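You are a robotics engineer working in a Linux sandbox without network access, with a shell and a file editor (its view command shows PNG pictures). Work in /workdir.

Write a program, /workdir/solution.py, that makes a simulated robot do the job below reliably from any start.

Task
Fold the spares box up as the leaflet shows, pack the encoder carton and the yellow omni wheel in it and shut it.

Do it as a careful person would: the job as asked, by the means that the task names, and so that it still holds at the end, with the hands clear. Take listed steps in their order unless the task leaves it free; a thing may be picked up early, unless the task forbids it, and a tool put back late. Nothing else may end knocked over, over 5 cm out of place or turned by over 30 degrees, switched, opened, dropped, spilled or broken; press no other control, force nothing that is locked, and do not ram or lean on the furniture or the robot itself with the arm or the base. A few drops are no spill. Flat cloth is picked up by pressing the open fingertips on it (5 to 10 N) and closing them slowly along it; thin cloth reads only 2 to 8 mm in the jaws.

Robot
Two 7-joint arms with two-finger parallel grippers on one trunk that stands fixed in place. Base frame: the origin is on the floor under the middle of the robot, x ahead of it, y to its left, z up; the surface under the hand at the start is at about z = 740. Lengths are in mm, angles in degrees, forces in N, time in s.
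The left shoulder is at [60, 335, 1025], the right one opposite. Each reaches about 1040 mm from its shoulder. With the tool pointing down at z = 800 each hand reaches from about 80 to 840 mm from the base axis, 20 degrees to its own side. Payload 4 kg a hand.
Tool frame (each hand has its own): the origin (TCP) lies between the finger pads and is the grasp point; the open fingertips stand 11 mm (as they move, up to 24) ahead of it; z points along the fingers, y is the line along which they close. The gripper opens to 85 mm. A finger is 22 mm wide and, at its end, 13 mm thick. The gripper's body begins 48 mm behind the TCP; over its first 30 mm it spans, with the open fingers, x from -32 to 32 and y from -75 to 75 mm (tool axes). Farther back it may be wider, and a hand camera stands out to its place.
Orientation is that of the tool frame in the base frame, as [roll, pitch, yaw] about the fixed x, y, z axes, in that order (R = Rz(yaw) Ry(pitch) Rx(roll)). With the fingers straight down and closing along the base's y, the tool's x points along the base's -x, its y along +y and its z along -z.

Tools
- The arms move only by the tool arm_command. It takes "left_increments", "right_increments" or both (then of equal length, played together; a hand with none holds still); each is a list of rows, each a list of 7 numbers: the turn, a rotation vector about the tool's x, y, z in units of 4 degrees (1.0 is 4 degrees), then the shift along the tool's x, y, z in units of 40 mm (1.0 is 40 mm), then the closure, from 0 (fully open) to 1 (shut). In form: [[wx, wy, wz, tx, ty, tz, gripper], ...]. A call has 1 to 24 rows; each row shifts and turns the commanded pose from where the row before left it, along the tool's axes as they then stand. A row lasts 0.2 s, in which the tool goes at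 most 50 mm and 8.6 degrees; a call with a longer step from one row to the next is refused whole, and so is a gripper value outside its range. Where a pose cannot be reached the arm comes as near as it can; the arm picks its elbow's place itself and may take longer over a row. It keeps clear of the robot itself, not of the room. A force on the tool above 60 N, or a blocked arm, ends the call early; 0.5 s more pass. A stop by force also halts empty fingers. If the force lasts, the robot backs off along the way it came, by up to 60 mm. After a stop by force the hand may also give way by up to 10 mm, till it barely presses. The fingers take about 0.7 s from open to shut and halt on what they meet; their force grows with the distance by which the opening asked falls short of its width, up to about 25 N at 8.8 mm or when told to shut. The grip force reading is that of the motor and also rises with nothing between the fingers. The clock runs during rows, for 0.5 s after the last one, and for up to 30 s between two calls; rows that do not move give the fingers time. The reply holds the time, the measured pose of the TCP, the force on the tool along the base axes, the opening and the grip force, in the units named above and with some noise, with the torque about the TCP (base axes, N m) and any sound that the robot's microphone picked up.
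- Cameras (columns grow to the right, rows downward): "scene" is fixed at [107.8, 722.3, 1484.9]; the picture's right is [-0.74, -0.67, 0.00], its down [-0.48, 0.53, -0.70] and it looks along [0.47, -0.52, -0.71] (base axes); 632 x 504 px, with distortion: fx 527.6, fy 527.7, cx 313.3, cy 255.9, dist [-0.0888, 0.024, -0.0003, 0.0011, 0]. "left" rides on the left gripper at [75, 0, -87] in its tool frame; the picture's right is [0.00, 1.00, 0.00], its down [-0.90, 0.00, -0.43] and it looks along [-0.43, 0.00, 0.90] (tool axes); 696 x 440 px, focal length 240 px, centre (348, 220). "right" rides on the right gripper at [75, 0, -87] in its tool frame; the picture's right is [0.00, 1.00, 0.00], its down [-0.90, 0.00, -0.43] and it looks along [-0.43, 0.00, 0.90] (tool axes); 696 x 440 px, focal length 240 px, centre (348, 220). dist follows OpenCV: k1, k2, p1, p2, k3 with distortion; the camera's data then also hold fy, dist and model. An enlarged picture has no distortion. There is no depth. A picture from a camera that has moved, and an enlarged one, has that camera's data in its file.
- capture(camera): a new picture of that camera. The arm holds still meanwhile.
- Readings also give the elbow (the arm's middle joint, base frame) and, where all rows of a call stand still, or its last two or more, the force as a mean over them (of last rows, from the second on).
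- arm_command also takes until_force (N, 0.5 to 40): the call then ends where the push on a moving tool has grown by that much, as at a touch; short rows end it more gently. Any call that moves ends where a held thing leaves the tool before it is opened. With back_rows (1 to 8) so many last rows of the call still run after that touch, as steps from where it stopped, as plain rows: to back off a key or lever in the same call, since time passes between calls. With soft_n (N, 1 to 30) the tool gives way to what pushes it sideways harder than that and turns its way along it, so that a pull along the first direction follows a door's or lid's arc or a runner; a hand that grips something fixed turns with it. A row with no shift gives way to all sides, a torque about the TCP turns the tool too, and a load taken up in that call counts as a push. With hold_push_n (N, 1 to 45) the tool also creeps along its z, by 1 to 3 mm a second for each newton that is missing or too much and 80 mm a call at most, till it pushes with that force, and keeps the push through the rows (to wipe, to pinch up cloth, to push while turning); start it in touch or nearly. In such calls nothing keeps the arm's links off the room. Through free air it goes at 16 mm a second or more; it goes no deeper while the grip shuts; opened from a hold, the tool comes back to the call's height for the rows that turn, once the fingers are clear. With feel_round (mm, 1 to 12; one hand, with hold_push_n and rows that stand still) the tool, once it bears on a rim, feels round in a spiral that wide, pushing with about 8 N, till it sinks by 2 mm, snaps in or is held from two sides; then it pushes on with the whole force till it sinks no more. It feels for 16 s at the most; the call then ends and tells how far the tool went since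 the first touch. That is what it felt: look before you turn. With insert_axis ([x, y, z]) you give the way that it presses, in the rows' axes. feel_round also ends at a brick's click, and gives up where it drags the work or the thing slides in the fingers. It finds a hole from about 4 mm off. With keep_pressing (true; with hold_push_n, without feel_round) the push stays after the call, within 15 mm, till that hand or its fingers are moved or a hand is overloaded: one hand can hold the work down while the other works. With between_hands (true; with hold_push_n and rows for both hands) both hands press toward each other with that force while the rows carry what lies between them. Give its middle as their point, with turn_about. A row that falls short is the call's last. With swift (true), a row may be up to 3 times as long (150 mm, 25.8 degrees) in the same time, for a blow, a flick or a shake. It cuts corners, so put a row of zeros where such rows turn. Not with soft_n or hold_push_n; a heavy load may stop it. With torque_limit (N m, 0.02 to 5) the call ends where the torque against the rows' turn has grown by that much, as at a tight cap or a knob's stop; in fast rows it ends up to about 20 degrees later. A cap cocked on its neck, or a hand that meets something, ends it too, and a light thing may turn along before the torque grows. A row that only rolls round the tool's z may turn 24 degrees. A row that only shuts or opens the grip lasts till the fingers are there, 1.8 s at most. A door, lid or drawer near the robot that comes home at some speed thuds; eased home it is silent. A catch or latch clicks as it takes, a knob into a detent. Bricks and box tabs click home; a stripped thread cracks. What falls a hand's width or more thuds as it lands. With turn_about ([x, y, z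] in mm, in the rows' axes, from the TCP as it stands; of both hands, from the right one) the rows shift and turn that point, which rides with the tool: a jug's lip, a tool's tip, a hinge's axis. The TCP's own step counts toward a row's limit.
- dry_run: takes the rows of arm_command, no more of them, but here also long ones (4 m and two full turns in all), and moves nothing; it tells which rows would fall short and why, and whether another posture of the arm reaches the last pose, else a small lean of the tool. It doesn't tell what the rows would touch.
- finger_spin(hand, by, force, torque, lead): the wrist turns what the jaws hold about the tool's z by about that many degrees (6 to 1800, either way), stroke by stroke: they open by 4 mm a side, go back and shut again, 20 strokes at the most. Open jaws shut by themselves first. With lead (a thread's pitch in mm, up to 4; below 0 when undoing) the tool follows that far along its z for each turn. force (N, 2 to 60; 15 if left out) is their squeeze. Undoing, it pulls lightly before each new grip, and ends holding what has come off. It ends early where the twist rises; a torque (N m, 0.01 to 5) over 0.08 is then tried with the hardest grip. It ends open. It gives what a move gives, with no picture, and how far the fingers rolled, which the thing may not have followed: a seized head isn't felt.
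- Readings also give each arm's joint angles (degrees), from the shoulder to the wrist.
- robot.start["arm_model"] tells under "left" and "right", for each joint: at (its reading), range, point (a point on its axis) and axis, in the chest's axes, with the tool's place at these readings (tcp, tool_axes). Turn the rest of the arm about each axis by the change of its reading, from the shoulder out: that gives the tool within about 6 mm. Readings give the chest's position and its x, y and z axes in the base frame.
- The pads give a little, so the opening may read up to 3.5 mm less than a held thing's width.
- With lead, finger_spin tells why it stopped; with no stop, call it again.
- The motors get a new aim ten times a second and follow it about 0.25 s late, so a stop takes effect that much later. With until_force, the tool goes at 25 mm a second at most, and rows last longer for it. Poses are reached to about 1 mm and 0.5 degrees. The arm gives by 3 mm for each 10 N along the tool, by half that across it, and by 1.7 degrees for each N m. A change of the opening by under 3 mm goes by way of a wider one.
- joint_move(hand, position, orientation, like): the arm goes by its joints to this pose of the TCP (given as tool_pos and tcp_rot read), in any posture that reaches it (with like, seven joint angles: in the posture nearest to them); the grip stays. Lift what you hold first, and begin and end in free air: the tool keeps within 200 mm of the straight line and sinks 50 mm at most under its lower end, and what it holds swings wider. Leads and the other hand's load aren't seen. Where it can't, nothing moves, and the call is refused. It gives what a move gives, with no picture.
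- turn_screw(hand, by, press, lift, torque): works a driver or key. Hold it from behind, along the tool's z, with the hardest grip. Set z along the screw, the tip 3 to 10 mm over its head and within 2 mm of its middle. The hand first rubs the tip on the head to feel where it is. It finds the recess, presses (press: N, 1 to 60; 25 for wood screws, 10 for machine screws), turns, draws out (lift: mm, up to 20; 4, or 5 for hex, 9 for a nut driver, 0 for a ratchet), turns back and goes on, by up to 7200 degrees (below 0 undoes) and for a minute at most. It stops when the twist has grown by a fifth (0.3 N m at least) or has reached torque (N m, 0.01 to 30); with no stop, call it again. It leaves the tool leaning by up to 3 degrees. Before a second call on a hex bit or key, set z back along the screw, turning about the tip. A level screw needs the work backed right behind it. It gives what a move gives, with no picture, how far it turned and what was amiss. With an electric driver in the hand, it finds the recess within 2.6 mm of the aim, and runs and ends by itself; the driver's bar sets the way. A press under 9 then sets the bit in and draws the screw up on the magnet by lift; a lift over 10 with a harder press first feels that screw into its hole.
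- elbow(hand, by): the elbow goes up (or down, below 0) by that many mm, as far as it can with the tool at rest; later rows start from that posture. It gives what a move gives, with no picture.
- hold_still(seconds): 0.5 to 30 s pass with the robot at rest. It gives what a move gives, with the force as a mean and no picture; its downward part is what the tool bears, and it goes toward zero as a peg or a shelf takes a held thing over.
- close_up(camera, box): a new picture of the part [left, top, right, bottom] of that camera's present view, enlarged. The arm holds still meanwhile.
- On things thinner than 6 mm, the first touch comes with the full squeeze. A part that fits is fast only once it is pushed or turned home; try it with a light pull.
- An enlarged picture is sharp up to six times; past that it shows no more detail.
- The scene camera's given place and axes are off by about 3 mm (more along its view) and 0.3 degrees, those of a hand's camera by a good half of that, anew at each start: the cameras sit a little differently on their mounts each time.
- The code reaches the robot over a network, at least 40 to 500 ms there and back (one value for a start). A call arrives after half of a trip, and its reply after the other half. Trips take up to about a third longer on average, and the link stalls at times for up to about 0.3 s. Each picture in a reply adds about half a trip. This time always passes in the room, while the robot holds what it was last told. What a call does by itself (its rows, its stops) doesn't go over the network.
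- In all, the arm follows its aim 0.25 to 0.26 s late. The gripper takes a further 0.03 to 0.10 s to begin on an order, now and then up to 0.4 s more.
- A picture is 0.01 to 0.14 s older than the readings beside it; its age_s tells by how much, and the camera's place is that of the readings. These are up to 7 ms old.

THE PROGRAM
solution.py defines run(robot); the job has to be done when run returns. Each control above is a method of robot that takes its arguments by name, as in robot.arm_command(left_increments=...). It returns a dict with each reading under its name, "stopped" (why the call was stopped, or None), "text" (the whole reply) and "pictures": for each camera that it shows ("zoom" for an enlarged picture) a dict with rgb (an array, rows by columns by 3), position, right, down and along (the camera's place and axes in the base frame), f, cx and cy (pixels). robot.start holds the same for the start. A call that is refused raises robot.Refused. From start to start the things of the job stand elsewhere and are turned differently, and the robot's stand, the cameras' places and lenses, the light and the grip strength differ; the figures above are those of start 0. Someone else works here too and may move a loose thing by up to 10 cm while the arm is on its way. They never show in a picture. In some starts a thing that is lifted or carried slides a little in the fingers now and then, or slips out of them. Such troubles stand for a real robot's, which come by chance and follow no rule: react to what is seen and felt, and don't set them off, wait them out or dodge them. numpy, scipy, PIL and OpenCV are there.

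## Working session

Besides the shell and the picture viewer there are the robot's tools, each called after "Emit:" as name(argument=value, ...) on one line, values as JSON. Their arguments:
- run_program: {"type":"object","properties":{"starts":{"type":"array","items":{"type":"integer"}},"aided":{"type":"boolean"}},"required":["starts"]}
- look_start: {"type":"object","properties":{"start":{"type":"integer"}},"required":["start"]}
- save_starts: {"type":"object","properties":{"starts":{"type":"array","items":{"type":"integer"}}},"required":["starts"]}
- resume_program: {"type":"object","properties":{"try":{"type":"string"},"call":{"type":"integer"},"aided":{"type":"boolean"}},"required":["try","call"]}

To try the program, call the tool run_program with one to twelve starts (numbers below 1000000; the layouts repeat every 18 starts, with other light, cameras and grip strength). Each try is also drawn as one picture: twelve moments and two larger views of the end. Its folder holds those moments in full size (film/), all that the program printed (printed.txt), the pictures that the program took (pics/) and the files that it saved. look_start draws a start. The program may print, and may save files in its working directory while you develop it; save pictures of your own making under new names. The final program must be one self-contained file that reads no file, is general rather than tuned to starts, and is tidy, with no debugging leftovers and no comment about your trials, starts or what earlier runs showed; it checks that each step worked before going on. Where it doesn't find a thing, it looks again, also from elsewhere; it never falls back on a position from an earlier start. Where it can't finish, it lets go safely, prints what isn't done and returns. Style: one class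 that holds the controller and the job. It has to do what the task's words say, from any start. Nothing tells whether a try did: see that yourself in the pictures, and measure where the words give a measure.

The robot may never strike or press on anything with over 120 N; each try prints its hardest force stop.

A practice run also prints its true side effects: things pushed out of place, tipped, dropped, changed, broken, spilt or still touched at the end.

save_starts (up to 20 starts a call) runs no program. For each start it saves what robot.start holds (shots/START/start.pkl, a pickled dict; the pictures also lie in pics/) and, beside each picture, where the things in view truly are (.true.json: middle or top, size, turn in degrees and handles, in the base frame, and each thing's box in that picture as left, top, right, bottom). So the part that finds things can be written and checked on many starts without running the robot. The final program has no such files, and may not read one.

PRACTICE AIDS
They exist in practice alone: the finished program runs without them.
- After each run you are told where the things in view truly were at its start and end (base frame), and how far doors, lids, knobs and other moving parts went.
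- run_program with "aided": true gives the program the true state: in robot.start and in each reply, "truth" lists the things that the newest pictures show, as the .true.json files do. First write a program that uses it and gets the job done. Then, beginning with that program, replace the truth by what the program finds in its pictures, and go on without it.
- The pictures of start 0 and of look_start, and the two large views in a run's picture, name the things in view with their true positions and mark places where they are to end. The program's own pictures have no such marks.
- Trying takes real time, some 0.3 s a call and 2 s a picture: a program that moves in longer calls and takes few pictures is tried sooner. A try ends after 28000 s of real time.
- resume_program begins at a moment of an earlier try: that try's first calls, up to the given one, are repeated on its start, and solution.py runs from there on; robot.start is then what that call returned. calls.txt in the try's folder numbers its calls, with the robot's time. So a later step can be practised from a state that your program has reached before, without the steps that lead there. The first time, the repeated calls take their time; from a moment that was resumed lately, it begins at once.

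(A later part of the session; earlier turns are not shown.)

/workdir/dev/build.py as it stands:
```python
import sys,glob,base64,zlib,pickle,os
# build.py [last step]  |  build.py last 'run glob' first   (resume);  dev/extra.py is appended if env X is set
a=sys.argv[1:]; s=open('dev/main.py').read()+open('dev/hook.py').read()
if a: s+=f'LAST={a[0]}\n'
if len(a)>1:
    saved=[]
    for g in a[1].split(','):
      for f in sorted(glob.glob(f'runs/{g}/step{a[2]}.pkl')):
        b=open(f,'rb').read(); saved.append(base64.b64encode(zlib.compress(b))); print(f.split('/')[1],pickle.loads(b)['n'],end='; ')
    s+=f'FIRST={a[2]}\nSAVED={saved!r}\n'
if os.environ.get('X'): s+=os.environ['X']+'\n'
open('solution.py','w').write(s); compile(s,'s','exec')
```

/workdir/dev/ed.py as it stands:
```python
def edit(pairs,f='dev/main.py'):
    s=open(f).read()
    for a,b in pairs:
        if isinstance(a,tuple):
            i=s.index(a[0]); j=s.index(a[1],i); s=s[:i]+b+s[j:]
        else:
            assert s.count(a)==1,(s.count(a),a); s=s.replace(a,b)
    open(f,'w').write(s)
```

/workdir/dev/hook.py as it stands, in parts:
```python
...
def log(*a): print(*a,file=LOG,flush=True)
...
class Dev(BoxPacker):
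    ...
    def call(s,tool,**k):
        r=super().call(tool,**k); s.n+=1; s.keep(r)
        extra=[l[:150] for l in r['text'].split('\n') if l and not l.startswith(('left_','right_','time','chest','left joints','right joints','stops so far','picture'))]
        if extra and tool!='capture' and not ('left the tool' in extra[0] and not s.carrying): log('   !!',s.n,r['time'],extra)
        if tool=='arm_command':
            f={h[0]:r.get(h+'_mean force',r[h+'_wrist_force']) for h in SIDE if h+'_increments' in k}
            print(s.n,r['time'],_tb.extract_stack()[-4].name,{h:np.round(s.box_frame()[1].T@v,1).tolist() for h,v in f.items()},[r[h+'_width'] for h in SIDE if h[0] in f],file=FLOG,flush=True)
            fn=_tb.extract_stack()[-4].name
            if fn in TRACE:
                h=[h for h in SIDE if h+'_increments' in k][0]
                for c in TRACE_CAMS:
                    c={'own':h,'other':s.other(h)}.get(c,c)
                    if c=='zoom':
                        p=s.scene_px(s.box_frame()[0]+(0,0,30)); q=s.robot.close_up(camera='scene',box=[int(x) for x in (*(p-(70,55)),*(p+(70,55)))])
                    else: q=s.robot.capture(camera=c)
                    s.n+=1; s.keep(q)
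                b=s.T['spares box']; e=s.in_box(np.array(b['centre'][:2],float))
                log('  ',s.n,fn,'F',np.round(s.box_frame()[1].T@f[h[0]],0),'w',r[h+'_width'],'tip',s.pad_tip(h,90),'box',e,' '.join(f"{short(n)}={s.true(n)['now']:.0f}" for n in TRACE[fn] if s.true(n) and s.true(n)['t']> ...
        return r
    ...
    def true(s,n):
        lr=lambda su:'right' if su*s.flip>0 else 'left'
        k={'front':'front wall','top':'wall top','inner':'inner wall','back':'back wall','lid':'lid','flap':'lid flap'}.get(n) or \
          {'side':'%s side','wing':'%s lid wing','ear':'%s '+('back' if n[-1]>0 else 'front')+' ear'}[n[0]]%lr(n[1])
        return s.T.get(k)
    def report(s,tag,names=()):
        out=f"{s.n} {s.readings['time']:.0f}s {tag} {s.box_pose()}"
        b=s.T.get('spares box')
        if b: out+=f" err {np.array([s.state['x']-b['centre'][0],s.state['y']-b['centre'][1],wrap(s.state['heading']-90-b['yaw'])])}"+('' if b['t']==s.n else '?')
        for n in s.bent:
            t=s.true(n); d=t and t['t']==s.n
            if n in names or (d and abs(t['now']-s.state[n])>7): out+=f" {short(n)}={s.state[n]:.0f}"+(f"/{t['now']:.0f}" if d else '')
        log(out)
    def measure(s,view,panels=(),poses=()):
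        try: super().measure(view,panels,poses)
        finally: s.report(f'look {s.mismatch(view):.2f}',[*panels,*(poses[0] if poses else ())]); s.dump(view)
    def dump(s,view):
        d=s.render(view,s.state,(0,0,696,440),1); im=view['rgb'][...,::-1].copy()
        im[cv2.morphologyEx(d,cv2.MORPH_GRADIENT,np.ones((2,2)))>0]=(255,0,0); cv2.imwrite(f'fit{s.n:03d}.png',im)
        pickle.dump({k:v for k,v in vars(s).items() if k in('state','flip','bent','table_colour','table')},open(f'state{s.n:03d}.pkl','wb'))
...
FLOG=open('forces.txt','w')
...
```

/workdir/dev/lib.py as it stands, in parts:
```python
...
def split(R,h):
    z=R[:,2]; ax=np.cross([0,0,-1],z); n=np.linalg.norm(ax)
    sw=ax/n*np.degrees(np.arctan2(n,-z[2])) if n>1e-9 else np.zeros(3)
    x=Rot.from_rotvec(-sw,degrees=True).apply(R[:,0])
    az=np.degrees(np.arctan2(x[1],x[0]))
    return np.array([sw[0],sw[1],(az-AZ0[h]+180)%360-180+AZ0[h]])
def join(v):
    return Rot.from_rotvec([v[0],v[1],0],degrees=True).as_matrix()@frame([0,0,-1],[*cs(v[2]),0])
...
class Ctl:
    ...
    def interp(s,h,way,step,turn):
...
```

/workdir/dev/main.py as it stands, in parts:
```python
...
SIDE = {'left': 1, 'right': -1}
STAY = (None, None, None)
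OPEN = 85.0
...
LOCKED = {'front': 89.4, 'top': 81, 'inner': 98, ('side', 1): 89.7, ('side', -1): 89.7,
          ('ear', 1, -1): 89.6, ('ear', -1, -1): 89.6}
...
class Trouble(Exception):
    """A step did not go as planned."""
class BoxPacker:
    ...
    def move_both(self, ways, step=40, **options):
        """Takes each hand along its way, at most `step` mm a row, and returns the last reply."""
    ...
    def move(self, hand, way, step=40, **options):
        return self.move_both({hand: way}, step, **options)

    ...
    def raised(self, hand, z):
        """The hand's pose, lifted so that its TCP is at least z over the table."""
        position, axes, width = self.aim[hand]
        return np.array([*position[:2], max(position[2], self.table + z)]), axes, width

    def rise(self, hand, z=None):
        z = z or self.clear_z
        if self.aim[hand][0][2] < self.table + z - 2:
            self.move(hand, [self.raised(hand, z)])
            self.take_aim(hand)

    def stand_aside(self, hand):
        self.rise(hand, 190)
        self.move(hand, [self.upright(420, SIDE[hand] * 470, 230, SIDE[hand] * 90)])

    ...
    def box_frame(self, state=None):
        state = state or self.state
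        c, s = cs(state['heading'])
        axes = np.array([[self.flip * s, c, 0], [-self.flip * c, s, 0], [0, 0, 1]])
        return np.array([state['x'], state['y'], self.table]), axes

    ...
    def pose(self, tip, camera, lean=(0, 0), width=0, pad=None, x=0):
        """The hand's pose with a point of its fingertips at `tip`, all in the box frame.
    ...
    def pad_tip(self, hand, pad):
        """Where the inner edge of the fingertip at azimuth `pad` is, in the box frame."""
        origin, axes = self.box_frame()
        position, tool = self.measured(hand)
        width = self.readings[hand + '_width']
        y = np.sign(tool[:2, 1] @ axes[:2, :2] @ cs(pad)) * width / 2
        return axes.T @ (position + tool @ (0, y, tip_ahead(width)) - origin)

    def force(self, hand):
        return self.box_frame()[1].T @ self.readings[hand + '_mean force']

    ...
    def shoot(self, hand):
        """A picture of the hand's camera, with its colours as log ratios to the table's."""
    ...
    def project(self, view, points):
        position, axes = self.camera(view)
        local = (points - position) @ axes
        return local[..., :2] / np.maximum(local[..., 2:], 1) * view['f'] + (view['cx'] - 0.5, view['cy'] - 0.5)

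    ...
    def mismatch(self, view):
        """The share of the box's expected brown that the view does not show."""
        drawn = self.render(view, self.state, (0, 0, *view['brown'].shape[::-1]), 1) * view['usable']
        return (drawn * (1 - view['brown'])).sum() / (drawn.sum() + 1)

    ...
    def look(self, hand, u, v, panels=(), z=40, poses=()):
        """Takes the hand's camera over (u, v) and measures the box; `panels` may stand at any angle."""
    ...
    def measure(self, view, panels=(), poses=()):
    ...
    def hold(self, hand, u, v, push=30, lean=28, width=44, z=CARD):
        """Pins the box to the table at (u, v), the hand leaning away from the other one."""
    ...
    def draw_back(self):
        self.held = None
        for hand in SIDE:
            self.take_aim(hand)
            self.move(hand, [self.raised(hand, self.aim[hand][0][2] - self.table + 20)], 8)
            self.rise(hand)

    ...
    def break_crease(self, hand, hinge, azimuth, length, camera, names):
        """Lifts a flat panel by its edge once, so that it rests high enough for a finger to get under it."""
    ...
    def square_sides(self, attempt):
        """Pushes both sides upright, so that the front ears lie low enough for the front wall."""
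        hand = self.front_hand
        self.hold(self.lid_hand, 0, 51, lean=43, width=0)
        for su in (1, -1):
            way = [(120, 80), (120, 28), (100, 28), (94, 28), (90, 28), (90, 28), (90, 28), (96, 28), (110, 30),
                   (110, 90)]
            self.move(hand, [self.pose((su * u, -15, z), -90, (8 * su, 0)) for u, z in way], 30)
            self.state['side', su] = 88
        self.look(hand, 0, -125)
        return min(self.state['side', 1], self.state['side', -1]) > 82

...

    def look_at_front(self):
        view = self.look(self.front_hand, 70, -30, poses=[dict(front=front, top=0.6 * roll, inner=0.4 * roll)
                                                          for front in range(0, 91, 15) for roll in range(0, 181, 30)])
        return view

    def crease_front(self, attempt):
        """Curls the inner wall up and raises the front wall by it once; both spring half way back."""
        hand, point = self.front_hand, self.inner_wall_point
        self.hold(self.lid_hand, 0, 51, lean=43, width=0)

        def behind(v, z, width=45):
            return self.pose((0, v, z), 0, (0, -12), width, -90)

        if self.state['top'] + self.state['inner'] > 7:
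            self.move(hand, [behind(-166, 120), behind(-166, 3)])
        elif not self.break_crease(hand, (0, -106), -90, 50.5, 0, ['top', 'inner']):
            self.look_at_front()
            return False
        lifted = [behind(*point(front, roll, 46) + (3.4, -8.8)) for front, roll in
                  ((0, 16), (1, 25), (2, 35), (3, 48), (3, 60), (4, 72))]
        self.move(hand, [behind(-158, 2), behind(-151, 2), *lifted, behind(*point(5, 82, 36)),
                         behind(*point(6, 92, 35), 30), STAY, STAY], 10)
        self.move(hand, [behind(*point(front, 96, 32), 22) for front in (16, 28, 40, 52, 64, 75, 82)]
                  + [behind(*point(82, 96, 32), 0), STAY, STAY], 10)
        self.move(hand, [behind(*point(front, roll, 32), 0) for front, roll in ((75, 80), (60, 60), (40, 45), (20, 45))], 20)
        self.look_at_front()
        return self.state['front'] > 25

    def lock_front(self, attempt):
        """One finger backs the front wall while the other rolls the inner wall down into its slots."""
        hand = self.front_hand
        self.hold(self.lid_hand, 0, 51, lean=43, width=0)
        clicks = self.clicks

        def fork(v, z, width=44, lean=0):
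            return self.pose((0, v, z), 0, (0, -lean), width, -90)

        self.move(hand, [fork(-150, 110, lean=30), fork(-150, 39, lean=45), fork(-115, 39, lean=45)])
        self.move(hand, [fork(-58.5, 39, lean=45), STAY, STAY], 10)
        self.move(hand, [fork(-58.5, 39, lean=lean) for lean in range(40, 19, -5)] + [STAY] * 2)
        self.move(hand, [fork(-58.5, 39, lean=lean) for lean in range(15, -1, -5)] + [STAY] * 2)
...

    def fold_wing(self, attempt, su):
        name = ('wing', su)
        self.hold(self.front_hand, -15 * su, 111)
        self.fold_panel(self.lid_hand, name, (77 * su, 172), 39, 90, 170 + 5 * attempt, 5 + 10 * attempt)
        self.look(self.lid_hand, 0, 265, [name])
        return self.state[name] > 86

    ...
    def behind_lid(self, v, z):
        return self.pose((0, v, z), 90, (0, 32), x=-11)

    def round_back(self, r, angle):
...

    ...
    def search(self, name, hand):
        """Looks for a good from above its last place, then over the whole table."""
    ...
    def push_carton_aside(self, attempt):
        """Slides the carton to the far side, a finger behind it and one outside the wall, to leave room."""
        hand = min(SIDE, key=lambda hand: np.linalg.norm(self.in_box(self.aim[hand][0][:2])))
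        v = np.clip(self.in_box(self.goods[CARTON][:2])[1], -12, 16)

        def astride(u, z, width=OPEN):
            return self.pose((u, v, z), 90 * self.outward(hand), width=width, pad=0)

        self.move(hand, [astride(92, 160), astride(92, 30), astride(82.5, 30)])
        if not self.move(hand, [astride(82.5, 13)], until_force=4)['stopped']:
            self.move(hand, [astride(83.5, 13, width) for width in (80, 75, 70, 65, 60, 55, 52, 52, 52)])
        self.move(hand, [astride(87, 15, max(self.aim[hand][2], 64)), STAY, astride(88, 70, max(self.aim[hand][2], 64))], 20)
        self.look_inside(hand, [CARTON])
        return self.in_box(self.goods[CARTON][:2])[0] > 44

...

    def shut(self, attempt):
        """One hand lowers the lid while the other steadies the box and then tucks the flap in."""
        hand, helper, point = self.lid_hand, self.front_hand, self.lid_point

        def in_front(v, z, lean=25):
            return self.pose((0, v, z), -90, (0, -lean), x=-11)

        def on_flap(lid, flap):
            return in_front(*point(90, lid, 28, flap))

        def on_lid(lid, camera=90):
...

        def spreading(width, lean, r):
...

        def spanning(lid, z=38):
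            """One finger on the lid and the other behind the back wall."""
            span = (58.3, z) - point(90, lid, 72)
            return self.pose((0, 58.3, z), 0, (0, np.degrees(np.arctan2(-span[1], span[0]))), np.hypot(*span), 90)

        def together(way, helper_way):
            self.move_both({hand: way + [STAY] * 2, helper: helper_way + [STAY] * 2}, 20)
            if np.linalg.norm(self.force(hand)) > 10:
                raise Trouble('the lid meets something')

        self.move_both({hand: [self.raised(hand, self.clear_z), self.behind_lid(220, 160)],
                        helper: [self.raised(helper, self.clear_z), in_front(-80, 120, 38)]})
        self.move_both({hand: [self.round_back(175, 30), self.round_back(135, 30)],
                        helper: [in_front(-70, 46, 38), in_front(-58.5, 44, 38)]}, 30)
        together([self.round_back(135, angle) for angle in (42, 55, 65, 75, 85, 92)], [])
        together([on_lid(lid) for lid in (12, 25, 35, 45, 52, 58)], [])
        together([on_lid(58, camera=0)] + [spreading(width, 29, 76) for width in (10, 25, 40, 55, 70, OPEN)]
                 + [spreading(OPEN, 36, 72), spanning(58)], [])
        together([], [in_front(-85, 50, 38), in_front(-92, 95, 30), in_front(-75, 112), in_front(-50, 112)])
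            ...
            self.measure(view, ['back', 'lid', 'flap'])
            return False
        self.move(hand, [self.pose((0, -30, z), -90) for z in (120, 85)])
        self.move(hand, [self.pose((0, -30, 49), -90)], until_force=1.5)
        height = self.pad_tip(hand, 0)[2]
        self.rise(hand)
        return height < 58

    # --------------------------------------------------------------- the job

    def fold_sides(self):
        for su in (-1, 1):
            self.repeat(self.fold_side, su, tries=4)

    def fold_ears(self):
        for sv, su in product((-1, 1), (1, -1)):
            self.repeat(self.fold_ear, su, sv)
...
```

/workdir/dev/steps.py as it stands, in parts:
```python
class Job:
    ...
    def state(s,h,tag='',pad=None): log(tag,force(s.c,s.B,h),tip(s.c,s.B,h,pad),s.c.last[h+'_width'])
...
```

View /workdir/tmp/m.png

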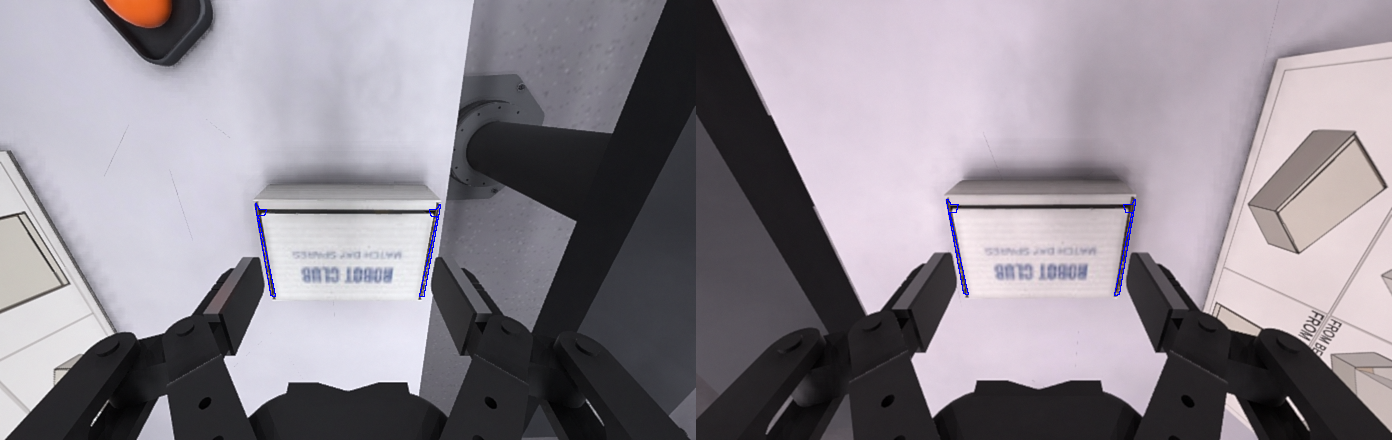

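```bash
cd /workdir && python3 - <<'E'
import sys; sys.path.insert(0,'dev')
from ed import edit
edit([(("    def look_at_front(","    def fold_wing("),'''    def look_at_front(self):
        self.look(self.front_hand, 70, -30, poses=[dict(front=front, top=0.6 * roll, inner=0.4 * roll)
                                                   for front in range(0, 91, 15) for roll in range(0, 181, 30)])

    def fork(self, v, z, width=44, lean=0):
        """The front hand with the tip of its outer finger at (v, z), the other finger toward the box."""
        return self.pose((0, v, z), 0, (0, -lean), width, -90)

    def crease_front(self, attempt):
        """Curls the inner wall up and raises the front wall by it once; both spring half way back."""
        hand, point, fork = self.front_hand, self.inner_wall_point, self.fork
        self.hold(self.lid_hand, 0, 43, push=35, lean=43, width=0)
        if self.state['top'] + self.state['inner'] > 7:
            self.move(hand, [fork(-168, z, lean=12) for z in (120, 3)])
        elif not self.break_crease(hand, (0, -106), -90, 50.5, 0, ['top', 'inner']):
            self.look_at_front()
            return False
        under_edge = [(-158, 2), (-151, 2)] + [point(2, roll, 46) + (3.4, -8.8) for roll in (16, 25, 35, 48)]
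        self.move(hand, [fork(v, z, lean=12) for v, z in under_edge]
                  + [fork(*point(3, 64, 28), lean=24), fork(*point(4, 78, 15), lean=35), STAY], 10)
        self.move(hand, [fork(*point(front, np.interp(front, (25, 60), (84, 62)), 15), lean=35)
                         for front in (10, 18, 26, 36, 48, 60, 72, 86)] + [STAY] * 3, 10)
        self.move(hand, [fork(*point(front, 45, 15), lean=35) for front in (70, 50, 30)]
                  + [fork(-116, 45, lean=35), fork(-120, 100, lean=20)], 20)
        self.look_at_front()
        return self.state['front'] > 25

    def close_front(self):
        """One finger backs the front wall while the other rolls the inner wall down against it."""
        hand, fork = self.front_hand, self.fork
        self.move(hand, [fork(-150, 110, lean=30), fork(-150, 39, lean=45), fork(-115, 39, lean=45)])
        self.move(hand, [fork(-59.5, 39, lean=45), STAY], 10)
        self.move(hand, [fork(-59.5, 39, lean=lean) for lean in range(40, -1, -5)] + [STAY] * 2)
        for stretch in (((34, 44), (30, 41), (21, 37)), ((13, 34), (5, 34))):
            if self.force(hand)[2] > 15:
                raise Trouble('the inner wall meets something')
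            self.move(hand, [fork(-59.5, z, width) for z, width in stretch] + [STAY] * 2, 5)
        for _ in range(3):
            # the fingers rise as they close, or their friction would wedge the tabs on the floor
            self.move(hand, [fork(-59.5, z, width) for z, width in ((4.5, 30), (5, 26), (7, 22), (9, 18), (11, 14))]
                      + [STAY] * 3)
            closed = self.readings[hand + '_width'] < 18
            if closed:
                self.move(hand, [fork(-53, 11, 0)] + [STAY] * 3)
                break
            self.move(hand, [fork(-59.5, z, 35) for z in (11, 11, 4.5)])
        self.move(hand, [fork(-66, z, 30 if closed else 50) for z in (11, 11, 11, 70)], 30)
        return closed

    def lock_front(self, attempt):
        """Closes the double wall and presses on it till both tabs click into their slots."""
        hand = self.front_hand
        self.hold(self.lid_hand, 0, 43, push=35, lean=43, width=0)
        if self.close_front():
            self.move(hand, [self.pose((0, -51, z), 0) for z in (70, 70, 56)])
            for z in range(50, 37, -3):
                if self.clicks < 2:
                    self.move(hand, [self.pose((0, -51, z), 0), STAY, STAY])
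        if self.clicks < 2:
            self.look_at_front()
            return False
        self.state.update(LOCKED)
        self.bent = [name for name in self.bent if name not in LOCKED]
        self.look(hand, 70, -30)
        return True

'''),
("        self.hold(self.lid_hand, 0, 51, lean=43, width=0)\n        for su","        self.hold(self.lid_hand, 0, 43, push=35, lean=43, width=0)\n        for su"),
("for width in (80, 75, 70, 65, 60, 55, 52, 52, 52)]","for width in (80, 75, 70, 65, 60, 56, 56, 56)]"),
("170 + 5 * attempt","166 + 5 * attempt"),
(("        self.move_both({hand: [self.raised(hand, self.clear_z), self.behind_lid(220, 160)],","    # --------------------------------------------------------------- the job"),
'''        def shifted(pose, v, z, wider=0):
            return pose[0] + self.box_frame()[1] @ (0, v, z), pose[1], pose[2] + wider

        steady = [in_front(-70, 46, 38), in_front(-58.5, 44, 38)]
        self.move_both({hand: [self.raised(hand, self.clear_z), self.behind_lid(220, 160)],
                        helper: [self.raised(helper, self.clear_z), in_front(-80, 120, 38)]})
        if self.state['lid'] < 20:
            self.move_both({hand: [self.round_back(175, 30), self.round_back(135, 30)], helper: steady}, 30)
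            together([self.round_back(135, angle) for angle in (42, 55, 65, 75, 85, 92)], [])
            together([on_lid(lid) for lid in (12, 25, 35, 45, 52, 58)], [])
            together([on_lid(58, camera=0)] + [spreading(width, 29, 76) for width in (10, 25, 40, 55, 70, OPEN)]
                     + [spreading(OPEN, 36, 72), spanning(58)], [])
        else:
            self.move_both({hand: [shifted(spanning(58), 100, z) for z in (100, 0)], helper: steady})
            together([spanning(58)], [])
        if self.state['lid'] < 72:
            together([], [in_front(-85, 50, 38), in_front(-92, 95, 30), in_front(-75, 112), in_front(-50, 112)])
            together([], [on_flap(58, 50), on_flap(58, 60), on_flap(59, 70)])
            together([spanning(lid) for lid in (59, 61, 62, 63)],
                     [on_flap(60, 81), on_flap(61, 92), on_flap(62, 105), on_flap(63, 120)])
            together([spanning(lid) for lid in (66, 70, 74)],
                     [in_front(-36, 62), in_front(-38, 58), in_front(-40, 56.5)])
            together([spanning(78, 36), spanning(85, 33)], [in_front(-48, 58), in_front(-65, 62)])
        together([spanning(85, 33), spanning(90, 31)] + [STAY] * 8, [])
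        self.move(hand, [shifted(self.aim[hand], v, z, 6) for v, z in ((4, 15), (30, 110))], 10)
        self.move(helper, [in_front(-100, 130)], 20)

    def shut(self, attempt):
        """Shuts the lid, then feels how high its front edge stands and looks that no inside shows."""
        hand = self.front_hand
        try:
            self.lower_lid(10 + 8 * attempt)
        except Trouble:
            self.draw_back()
        self.stand_aside(self.lid_hand)
        self.move(hand, [self.raised(hand, self.clear_z), self.pose((0, -60, 160), -90, width=OPEN)])
        view = self.shoot(hand)
        origin, axes = self.box_frame()
        opening = np.array(list(product(range(-65, 66, 5), range(-40, 46, 5), [50]))) @ axes.T + origin
        columns, rows = self.project(view, opening).astype(int).T
        if np.mean(view['brown'][rows, columns]) > 0.2:
            self.measure(view, poses=[dict(back=back, lid=lid, flap=60)
                                      for back, lid in product(range(40, 91, 10), range(0, 61, 10))])
            return False
        self.move(hand, [self.pose((0, -30, z), -90) for z in (150, 125)])
        self.move(hand, [self.pose((0, -30, z), -90) for z in (65, 47)], 30, until_force=1.5)
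        height = self.pad_tip(hand, 0)[2]
        self.rise(hand)
        self.state['lid'] = 90 - np.degrees(np.arctan((height - 50) / 86))
        return height < 55

'''),
('''    def shut(self, attempt):
        """One hand lowers''','''    def lower_lid(self, most_force):
        """One hand lowers'''),
("if np.linalg.norm(self.force(hand)) > 10:","if np.linalg.norm(self.force(hand)) > most_force:"),
],'dev/main.py')
edit([("""            print(s.n,r['time'],_tb.extract_stack()[-4].name,{h:np.round(s.box_frame()[1].T@v,1).tolist() for h,v in f.items()},[r[h+'_width'] for h in SIDE if h[0] in f],file=FLOG,flush=True)""",
"""            print(s.n,r['time'],_tb.extract_stack()[-4].name,*[f"{h} {np.round(s.box_frame()[1].T@v,1)}" for h,v in f.items()],*[r[h+'_width'] for h in SIDE if h[0] in f],*[f"hold {r[h+'_wrist_force'][2]:.0f}" for h in SIDE if s.held and s.held[0]==h],file=FLOG,flush=True)"""),
("if n in names or (d and abs(t['now']-s.state[n])>7):","if n in names or (d and n[0]!='ear' and abs(t['now']-s.state[n])>7):"),
("        finally: s.report(f'look {s.mismatch(view):.2f}',[*panels,*(poses[0] if poses else ())]); s.dump(view)",
 "        finally: s.report(f'look {s.mismatch(view):.2f}',[*panels,*(poses[0] if poses else ())]); s.dump(view)\n    def shut(s,a):\n        r=super().shut(a); log(s.n,'shut',r,round(s.state['lid']),{n:s.true(n) and s.true(n)['now'] for n in ('back','lid','flap')}); return r"),
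],'dev/hook.py')
open('dev/sum.py','w').write('''import sys,glob,re,os
# sum.py runno : one short paragraph per start
n=sys.argv[1] if len(sys.argv)>1 else sorted(os.listdir('runs'))[-1][:3]
for d in sorted(glob.glob(f'runs/{n}_*'),key=lambda d:int(d.split('start')[1])):
    if not os.path.exists(d+'/log.txt'): print('##',d,'no log'); continue
    L=open(d+'/log.txt').read().split('\\n'); out=[]
    for l in L:
        if l.startswith(('RETRY','TROUBLE')) or ' shut ' in l: out.append('\\n    '+l[:130]+'\\n   ')
        elif l.startswith('   !!'):
            m=re.match(r"   !! (\\d+) \\S+ ..(.*)",l); t=m.group(2)
            if 'as much as was asked' not in t and 'click' not in t: out.append(f'[{m.group(1)} {t[:70]}]')
        elif ' cal ' in l: out.append('cal '+l.split(' cal ')[1].split(' err')[0].replace('  ',' ')+' '+l.split()[1])
        elif ' look ' in l:
            a=re.findall(r'(\\S+=\\S+)',l); e=re.search(r'err \\[(.*?)\\]',l)
            out+=[x for x in a if not (x[0]=='E' and '=-' in x)]
            if e and max(abs(float(x)) for x in e.group(1).split())>3: out.append(f'ERR@{l.split()[0]}[{e.group(1)}]')
        elif re.match(r'\\d+ (encoder|omni)',l):
            m=re.search(r'\\[([^\\[]*)\\]$',l)
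            if not m: out.append(l.split()[1][0]+'=None')
            elif max(abs(float(x)) for x in m.group(1).split())<70: out.append(l.split()[1][0]+'('+','.join(m.group(1).split())+')')
    print('##',d[5:],open(d+'/printed.txt').read().strip().split('\\n')[-1][:70]); print('   ',' '.join(out))
''')
E
X="TRACE={n:['front','top','inner','back',('ear',1,-1),('ear',-1,-1)] for n in ('crease_front','close_front')}; TRACE_CAMS=['zoom']" python3 dev/build.py 9; python3 dev/sum.py 045
```

```text
## 045_start0 Stopped: it does not stay as it should. Not done: locking the front wa
    cal [478.7 52.9 444.7] 156s S-=89/88 S+=87/86 E+-=84/85 E--=65/66 E++=86/84 E-+=86/85 E--=60/68 E-+=94/84 E++=96/84 front=2/0 top=21 inner=21/9 ERR@154[ 0.4  3.4 -0.4] 
    RETRY crease_front () 1
    E-+=95/84 E++=100/84 front=1/1 top=22 inner=23 
    RETRY crease_front () 2
    E--=60/68 E-+=95/84 E++=106/84 front=2/1 top=21 inner=26/10
## 045_start3 Stopped: it does not stay as it should. Not done: locking the front wa
    cal [438.9 89. 269.3] 54s S-=90/90 S-=82/89 S+=86/86 E+-=67/69 E--=87/87 E++=72/69 E-+=90/87 E++=69/61 E++=69/61 E+-=72/84 front=40/41 top=24/36 inner=24/9 E-+=99/88 E+-=72/90 front=40/90 top=72/78 inner=48/101 ERR@122[-3.3 -2.2  1.2] 
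    RETRY lock_front () 1
    E+-=72/90 front=41/90 top=74/81 inner=45/98 
    RETRY lock_front () 2
    E+-=72/90 front=41/89 top=75/82 inner=42/97 
    RETRY lock_front () 3
    E+-=72/90 E++=74/67 front=42/89 top=76/82 inner=38/97
## 045_start7 Stopped: the box is not to be seen. Not done: shutting the box.
    cal [474.5 -10.8 88.3] 108s S-=90/90 S+=87/86 E+-=82/82 E--=86/88 E++=86/85 E-+=87/86 E++=98/86 front=38/41 top=31 inner=20/13 E-+=95/86 E++=98/85 front=55 top=46/56 inner=39/36 
    RETRY lock_front () 1
    E-+=94/86 E++=99/85 front=88/90 top=109/79 inner=73/100 E++=99/85 E++=101/85 W+=94/93 E-+=100/86 E++=75/85 E++=74/85 W-=93/92 flap=50/49 back=35/36 lid=3/1 E-+=94/86 E++=93/85 e(20.4,1.7) E-+=97/86 E++=98/85 e(53.8,0.3) E-+=96/86 E++=97/85 o(-20.,5.5) flap=27/88 back=91/87 lid=84/92 
    TROUBLE 283 shut the box is not to be seen
    
    RETRY shut () 1
    flap=20/87 back=95/87 lid=80/92 
    TROUBLE 302 shut the box is not to be seen
    
    RETRY shut () 2
    flap=26/87 back=91/87 lid=83/92 
    TROUBLE 321 shut the box is not to be seen
   
## 045_start15 Stopped: the box is not to be seen. Not done: shutting the box.
    cal [470.6 -44.8 267.2] 54s S-=90/89 S+=87/86 E+-=86/88 E--=67/68 E++=88/86 E-+=88/86 E++=94/86 front=38/41 top=29 inner=20/13 E--=101/90 E-+=94/86 E+-=110/90 E++=96/86 front=30/90 top=90/79 inner=51/100 
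    RETRY lock_front () 1
    E--=100/90 E+-=110/90 E++=96/88 front=92/89 top=107/82 inner=74/98 E++=96/88 E++=96/86 W+=94/93 W-=93/93 E++=93/86 flap=47/47 back=35/36 lid=2/1 [218 stopped in row 12 (left hand): the held thing left the tool; the comma] flap=39/46 e=None e=None 
    RETRY pack ('encoder carton', 24) 1
    flap=39/46 e(21.6,1.9) E++=93/86 e(54.7,2.5) E++=93/86 o(-17.5,1.4) 
    TROUBLE 280 shut the lid meets something
    
    RETRY shut () 1
    
    TROUBLE 295 shut the lid meets something
    
    RETRY shut () 2
    flap=25/87 back=90/87 lid=85/92 
    TROUBLE 317 shut the box is not to be seen
   
```

Emit:
run_program(starts=[0,3,15,9], aided=true)

```text
start 0: the program ran to its end; ended at 506 s after 254 calls; force stops 0; side effects: none; picture: runs/046_start0/film.png
truly, at the start (base frame, mm): spares box middle [445.0, 248.0, 741.0], turned -153.0 degrees; encoder carton middle [499.0, 479.0, 749.0], turned -24.0 degrees; spares box inside top [446.0, 246.0, 743.0], turned -153.0 degrees; yellow omni wheel middle [499.0, -100.0, 748.0], turned -42.0 degrees; spares box right lid wing middle [434.0, 64.0, 741.0], turned to 0.0 degrees (shut 90.0, open 0.0); spares box right back ear middle [388.0, 129.0, 741.0], turned to 0.0 degrees (shut 90.0, open 0.0); spares box left front ear middle [501.0, 369.0, 741.0], turned to -0.0 degrees (shut 90.0, open 0.0); spares box lid middle [516.0, 110.0, 741.0], turned to -0.0 degrees (shut 90.0, open 0.0); spares box lid flap middle [549.0, 47.0, 741.0], turned to 0.0 degrees (shut 90.0, open 0.0); spares box right side middle [352.0, 200.0, 741.0], turned to -0.0 degrees (shut 90.0, open 0.0); spares box back wall middle [482.0, 176.0, 741.0], turned to -0.0 degrees (shut 90.0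, open 0.0); spares box inner wall middle [384.0, 367.0, 741.0], turned to 0.0 degrees (shut 90.0, open 0.0); spares box wall top middle [396.0, 343.0, 741.0], turned to -0.0 degrees (shut 90.0, open 0.0); spares box left side middle [539.0, 296.0, 741.0], turned to -0.0 degrees (shut 90.0, open 0.0); orange ball middle [488.0, -210.0, 765.0], turned 71.0 degrees; spares box front wall middle [408.0, 319.0, 741.0], turned to -0.0 degrees (shut 90.0, open 0.0)
truly, at the end (base frame, mm): spares box middle [472.0, 40.0, 741.0], turned -3.0 degrees; encoder carton middle [499.0, 479.0, 749.0], turned -24.0 degrees; spares box inside top [472.0, 42.0, 743.0], turned -3.0 degrees; yellow omni wheel middle [619.0, -172.0, 748.0], turned -42.0 degrees; spares box lid flap middle [484.0, 266.0, 741.0], turned to 0.0 degrees (shut 90.0, open 0.0); orange ball middle [488.0, -210.0, 765.0], turned 71.0 degrees; ball dish middle [488.0, -210.0, 749.0], turned -112.0 degrees; spares box left lid wing middle [387.0, 203.0, 742.0], turned to 0.1 degrees (shut 90.0, open 0.0); spares box lid middle [480.0, 195.0, 742.0], turned to -0.0 degrees (shut 90.0, open 0.0); spares box right lid wing middle [574.0, 193.0, 742.0], turned to 0.1 degrees (shut 90.0, open 0.0); spares box left back ear middle [419.0, 105.0, 765.0], turned to 71.4 degrees (shut 90.0, open 0.0); spares box back wall middle [476.0, 120.0, 742.0], turned to 0.0 degrees (shut 90.0, open 0.0); spares box right back ear middle [534.0, 100.0, 766.0], turned to 68.8 degrees (shut 90.0, open 0.0)
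truly, parts that move: spares box right lid wing turns from 90 (shut) to 0 (open) degrees: 0 at the start, 0 to 0.1 on the way, 0.1 at the end; spares box right back ear turns from 90 (shut) to 0 (open) degrees: 0 at the start, -28.9 to 154.5 on the way, 68.8 at the end; spares box left front ear turns from 90 (shut) to 0 (open) degrees: -0 at the start, -47.1 to 158.5 on the way, 86.8 at the end; spares box lid turns from 90 (shut) to 0 (open) degrees: -0 at the start, -0.3 to 0.2 on the way, -0 at the end; spares box lid flap turns from 90 (shut) to 0 (open) degrees: 0 at the start, 0 to 0 on the way, 0 at the end; spares box right side turns from 90 (shut) to 0 (open) degrees: -0 at the start, -0.1 to 147 on the way, 86.7 at the end; spares box back wall turns from 90 (shut) to 0 (open) degrees: -0 at the start, -0.1 to 3.8 on the way, 0 at the end; spares box inner wall turns from 90 (shut) to 0 (open) degrees: 0 at the start, 0 to 129 on the way, 73.1 at the end
Stopped: the inner wall meets something. Not done: locking the front wall, folding the wings and the flap, raising the back wall, packing the carton, packing the wheel, shutting the box.

start 3: the program ran to its end; ended at 286 s after 135 calls; force stops 0; side effects: none; picture: runs/046_start3/film.png
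truly, at the start (base frame, mm): spares box middle [471.0, 153.0, 741.0], turned -179.0 degrees; encoder carton middle [464.0, 374.0, 749.0], turned -167.0 degrees; spares box inside top [471.0, 151.0, 743.0], turned -179.0 degrees; yellow omni wheel middle [336.0, -240.0, 748.0], turned 156.0 degrees; spares box inner wall middle [468.0, 287.0, 741.0], turned to 0.0 degrees (shut 90.0, open 0.0); spares box right lid wing middle [381.0, -7.0, 741.0], turned to 0.0 degrees (shut 90.0, open 0.0); spares box wall top middle [468.0, 260.0, 741.0], turned to -0.0 degrees (shut 90.0, open 0.0); leaflet middle [714.0, 240.0, 873.0], turned -85.0 degrees; spares box left front ear middle [574.0, 238.0, 741.0], turned to -0.0 degrees (shut 90.0, open 0.0); spares box front wall middle [469.0, 233.0, 741.0], turned to -0.0 degrees (shut 90.0, open 0.0); spares box right back ear middle [368.0, 71.0, 741.0], turned to 0.0 degrees (shut 90.0, open 0.0); spares box lid middle [475.0, -2.0, 741.0], turned to -0.0 degrees (shut 90.0, open 0.0); spares box lid flap middle [477.0, -73.0, 741.0], turned to 0.0 degrees (shut 90.0, open 0.0); spares box back wall middle [473.0, 73.0, 741.0], turned to -0.0 degrees (shut 90.0, open 0.0); spares box right side middle [366.0, 150.0, 741.0], turned to -0.0 degrees (shut 90.0, open 0.0); spares box right front ear middle [364.0, 233.0, 741.0], turned to -0.0 degrees (shut 90.0, open 0.0)
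truly, at the end (base frame, mm): spares box middle [439.0, 93.0, 742.0], turned -180.0 degrees; encoder carton middle [464.0, 374.0, 749.0], turned -167.0 degrees; spares box inside top [439.0, 91.0, 743.0], turned -180.0 degrees; yellow omni wheel middle [336.0, -240.0, 748.0], turned 156.0 degrees; spares box inner wall middle [439.0, 214.0, 766.0], turned to 17.6 degrees (shut 90.0, open 0.0); spares box wall top middle [439.0, 199.0, 744.0], turned to 41.7 degrees (shut 90.0, open 0.0); spares box front wall middle [439.0, 173.0, 742.0], turned to -0.5 degrees (shut 90.0, open 0.0); spares box right front ear middle [385.0, 156.0, 765.0], turned to 68.6 degrees (shut 90.0, open 0.0); spares box left front ear middle [501.0, 150.0, 774.0], turned to 83.4 degrees (shut 90.0, open 0.0); leaflet middle [720.0, 240.0, 873.0], turned -85.0 degrees; spares box lid flap middle [440.0, -133.0, 742.0], turned to -0.0 degrees (shut 90.0, open 0.0); spares box right side middle [358.0, 93.0, 765.0], turned to 90.7 degrees (shut 90.0, open 0.0); orange ball middle [635.0, -145.0, 765.0], turned 105.0 degrees; spares box left side middle [529.0, 93.0, 764.0], turned to 70.4 degrees (shut 90.0, open 0.0)
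truly, parts that move: spares box inner wall turns from 90 (shut) to 0 (open) degrees: 0 at the start, 0 to 40.6 on the way, 17.6 at the end; spares box right lid wing turns from 90 (shut) to 0 (open) degrees: 0 at the start, 0 to 0 on the way, 0 at the end; spares box wall top turns from 90 (shut) to 0 (open) degrees: -0 at the start, -0.1 to 60.7 on the way, 41.7 at the end; spares box left front ear turns from 90 (shut) to 0 (open) degrees: -0 at the start, -28 to 153.7 on the way, 83.4 at the end; spares box front wall turns from 90 (shut) to 0 (open) degrees: -0 at the start, -0.6 to 0.2 on the way, -0.5 at the end; spares box right back ear turns from 90 (shut) to 0 (open) degrees: 0 at the start, -57.4 to 157.5 on the way, 83.8 at the end; spares box lid turns from 90 (shut) to 0 (open) degrees: -0 at the start, -0.2 to -0 on the way, -0.1 at the end; spares box lid flap turns from 90 (shut) to 0 (open) degrees: 0 at the start, 0 to 0 on the way, -0 at the end
Stopped: it does not stay as it should. Not done: locking the front wall, folding the wings and the flap, raising the back wall, packing the carton, packing the wheel, shutting the box.

start 15: the program ran to its end; ended at 391 s after 203 calls; force stops 0; side effects: none; picture: runs/046_start15/film.png
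truly, at the start (base frame, mm): spares box middle [464.0, -99.0, 741.0], turned 180.0 degrees; encoder carton middle [416.0, 211.0, 749.0], turned 123.0 degrees; spares box inside top [464.0, -101.0, 743.0], turned 180.0 degrees; yellow omni wheel middle [292.0, -497.0, 748.0], turned 161.0 degrees; spares box left front ear middle [569.0, -17.0, 741.0], turned to -0.0 degrees (shut 90.0, open 0.0); spares box inner wall middle [464.0, 34.0, 741.0], turned to 0.0 degrees (shut 90.0, open 0.0); spares box wall top middle [464.0, 8.0, 741.0], turned to -0.0 degrees (shut 90.0, open 0.0); spares box front wall middle [464.0, -19.0, 741.0], turned to -0.0 degrees (shut 90.0, open 0.0); spares box left side middle [569.0, -99.0, 741.0], turned to -0.0 degrees (shut 90.0, open 0.0); leaflet middle [787.0, -97.0, 873.0], turned -88.0 degrees; spares box right front ear middle [359.0, -17.0, 741.0], turned to -0.0 degrees (shut 90.0, open 0.0); spares box left back ear middle [569.0, -179.0, 741.0], turned to 0.0 degrees (shut 90.0, open 0.0); spares box right side middle [359.0, -99.0, 741.0], turned to -0.0 degrees (shut 90.0, open 0.0); spares box back wall middle [464.0, -179.0, 741.0], turned to -0.0 degrees (shut 90.0, open 0.0); orange ball middle [456.0, -405.0, 765.0], turned 106.0 degrees; spares box right back ear middle [359.0, -179.0, 741.0], turned to 0.0 degrees (shut 90.0, open 0.0)
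truly, at the end (base frame, mm): spares box middle [478.0, -79.0, 741.0], turned -179.0 degrees; encoder carton middle [416.0, 211.0, 749.0], turned 123.0 degrees; spares box inside top [478.0, -80.0, 743.0], turned -179.0 degrees; yellow omni wheel middle [292.0, -497.0, 748.0], turned 161.0 degrees; orange ball middle [456.0, -405.0, 765.0], turned 106.0 degrees; ball dish middle [456.0, -405.0, 749.0], turned -77.0 degrees; spares box lid flap middle [480.0, -304.0, 741.0], turned to 0.0 degrees (shut 90.0, open 0.0); spares box right lid wing middle [385.0, -237.0, 742.0], turned to 0.1 degrees (shut 90.0, open 0.0); spares box lid middle [479.0, -234.0, 742.0], turned to -0.0 degrees (shut 90.0, open 0.0); spares box left lid wing middle [573.0, -236.0, 742.0], turned to 0.1 degrees (shut 90.0, open 0.0); spares box back wall middle [479.0, -159.0, 742.0], turned to 0.0 degrees (shut 90.0, open 0.0); spares box right back ear middle [424.0, -136.0, 764.0], turned to 82.6 degrees (shut 90.0, open 0.0); spares box left back ear middle [535.0, -133.0, 767.0], turned to 85.2 degrees (shut 90.0, open 0.0); spares box right side middle [397.0, -79.0, 765.0], turned to 91.9 degrees (shut 90.0, open 0.0)
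truly, parts that move: spares box left front ear turns from 90 (shut) to 0 (open) degrees: -0 at the start, -27.9 to 158.2 on the way, 86.5 at the end; spares box inner wall turns from 90 (shut) to 0 (open) degrees: 0 at the start, 0 to 121.4 on the way, 69 at the end; spares box wall top turns from 90 (shut) to 0 (open) degrees: -0 at the start, -0 to 58 on the way, 27.9 at the end; spares box front wall turns from 90 (shut) to 0 (open) degrees: -0 at the start, -0.2 to 94.1 on the way, 51.7 at the end; spares box left side turns from 90 (shut) to 0 (open) degrees: -0 at the start, -0 to 146.7 on the way, 86.5 at the end; spares box right front ear turns from 90 (shut) to 0 (open) degrees: -0 at the start, -65.3 to 158.9 on the way, 88.6 at the end; spares box left back ear turns from 90 (shut) to 0 (open) degrees: 0 at the start, -27.9 to 157.2 on the way, 85.2 at the end; spares box right side turns from 90 (shut) to 0 (open) degrees: -0 at the start, -0 to 156.7 on the way, 91.9 at the end
Stopped: the inner wall meets something. Not done: locking the front wall, folding the wings and the flap, raising the back wall, packing the carton, packing the wheel, shutting the box.

start 9: the program ran to its end; ended at 406 s after 222 calls; force stops 0; side effects: none; picture: runs/046_start9/film.png
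truly, at the start (base frame, mm): spares box middle [458.0, 42.0, 741.0], turned 43.0 degrees; encoder carton middle [577.0, 261.0, 749.0], turned 116.0 degrees; spares box inside top [457.0, 43.0, 743.0], turned 43.0 degrees; yellow omni wheel middle [354.0, -183.0, 748.0], turned 53.0 degrees; spares box left front ear middle [439.0, -90.0, 741.0], turned to -0.0 degrees (shut 90.0, open 0.0); spares box inner wall middle [550.0, -55.0, 741.0], turned to -0.0 degrees (shut 90.0, open 0.0); spares box wall top middle [532.0, -36.0, 741.0], turned to -0.0 degrees (shut 90.0, open 0.0); orange ball middle [548.0, -386.0, 765.0], turned 115.0 degrees; spares box front wall middle [514.0, -16.0, 741.0], turned to -0.0 degrees (shut 90.0, open 0.0); spares box right lid wing middle [418.0, 221.0, 741.0], turned to 0.0 degrees (shut 90.0, open 0.0); spares box right back ear middle [480.0, 172.0, 741.0], turned to 0.0 degrees (shut 90.0, open 0.0); ball dish middle [548.0, -386.0, 749.0], turned -68.0 degrees; spares box left side middle [382.0, -30.0, 741.0], turned to -0.0 degrees (shut 90.0, open 0.0); spares box right side middle [535.0, 114.0, 741.0], turned to -0.0 degrees (shut 90.0, open 0.0); spares box lid middle [352.0, 155.0, 741.0], turned to -0.0 degrees (shut 90.0, open 0.0); spares box back wall middle [403.0, 100.0, 741.0], turned to -0.0 degrees (shut 90.0, open 0.0)
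truly, at the end (base frame, mm): spares box middle [483.0, 90.0, 747.0], turned -1.0 degrees; encoder carton middle [583.0, 281.0, 749.0], turned 126.0 degrees; spares box inside top [483.0, 92.0, 749.0], turned -1.0 degrees; yellow omni wheel middle [370.0, -271.0, 748.0], turned 54.0 degrees; orange ball middle [548.0, -386.0, 765.0], turned 115.0 degrees; spares box lid flap middle [486.0, 315.0, 757.0], turned to -0.0 degrees (shut 90.0, open 0.0); ball dish middle [548.0, -386.0, 749.0], turned -68.0 degrees; spares box left lid wing middle [391.0, 249.0, 748.0], turned to 0.0 degrees (shut 90.0, open 0.0); spares box lid middle [485.0, 245.0, 753.0], turned to -0.6 degrees (shut 90.0, open 0.0); spares box right lid wing middle [579.0, 246.0, 759.0], turned to 0.4 degrees (shut 90.0, open 0.0); spares box back wall middle [484.0, 170.0, 750.0], turned to 2.5 degrees (shut 90.0, open 0.0); spares box left back ear middle [426.0, 149.0, 769.0], turned to 77.2 degrees (shut 90.0, open 0.0); spares box right back ear middle [541.0, 152.0, 776.0], turned to 68.0 degrees (shut 90.0, open 0.0); spares box left side middle [399.0, 91.0, 766.0], turned to 87.8 degrees (shut 90.0, open 0.0)
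truly, parts that move: spares box left front ear turns from 90 (shut) to 0 (open) degrees: -0 at the start, -46.1 to 155.6 on the way, 84.3 at the end; spares box inner wall turns from 90 (shut) to 0 (open) degrees: -0 at the start, -6.8 to 54 on the way, 24.4 at the end; spares box wall top turns from 90 (shut) to 0 (open) degrees: -0 at the start, -1.9 to 87.1 on the way, 49.4 at the end; spares box front wall turns from 90 (shut) to 0 (open) degrees: -0 at the start, -0.1 to 95.6 on the way, 40 at the end; spares box right lid wing turns from 90 (shut) to 0 (open) degrees: 0 at the start, 0 to 0.4 on the way, 0.4 at the end; spares box right back ear turns from 90 (shut) to 0 (open) degrees: 0 at the start, -30.5 to 157 on the way, 68 at the end; spares box left side turns from 90 (shut) to 0 (open) degrees: -0 at the start, -0.1 to 151.1 on the way, 87.8 at the end; spares box right side turns from 90 (shut) to 0 (open) degrees: -0 at the start, -0 to 147.4 on the way, 86.4 at the end
Stopped: the inner wall meets something. Not done: locking the front wall, folding the wings and the flap, raising the back wall, packing the carton, packing the wheel, shutting the box.
```

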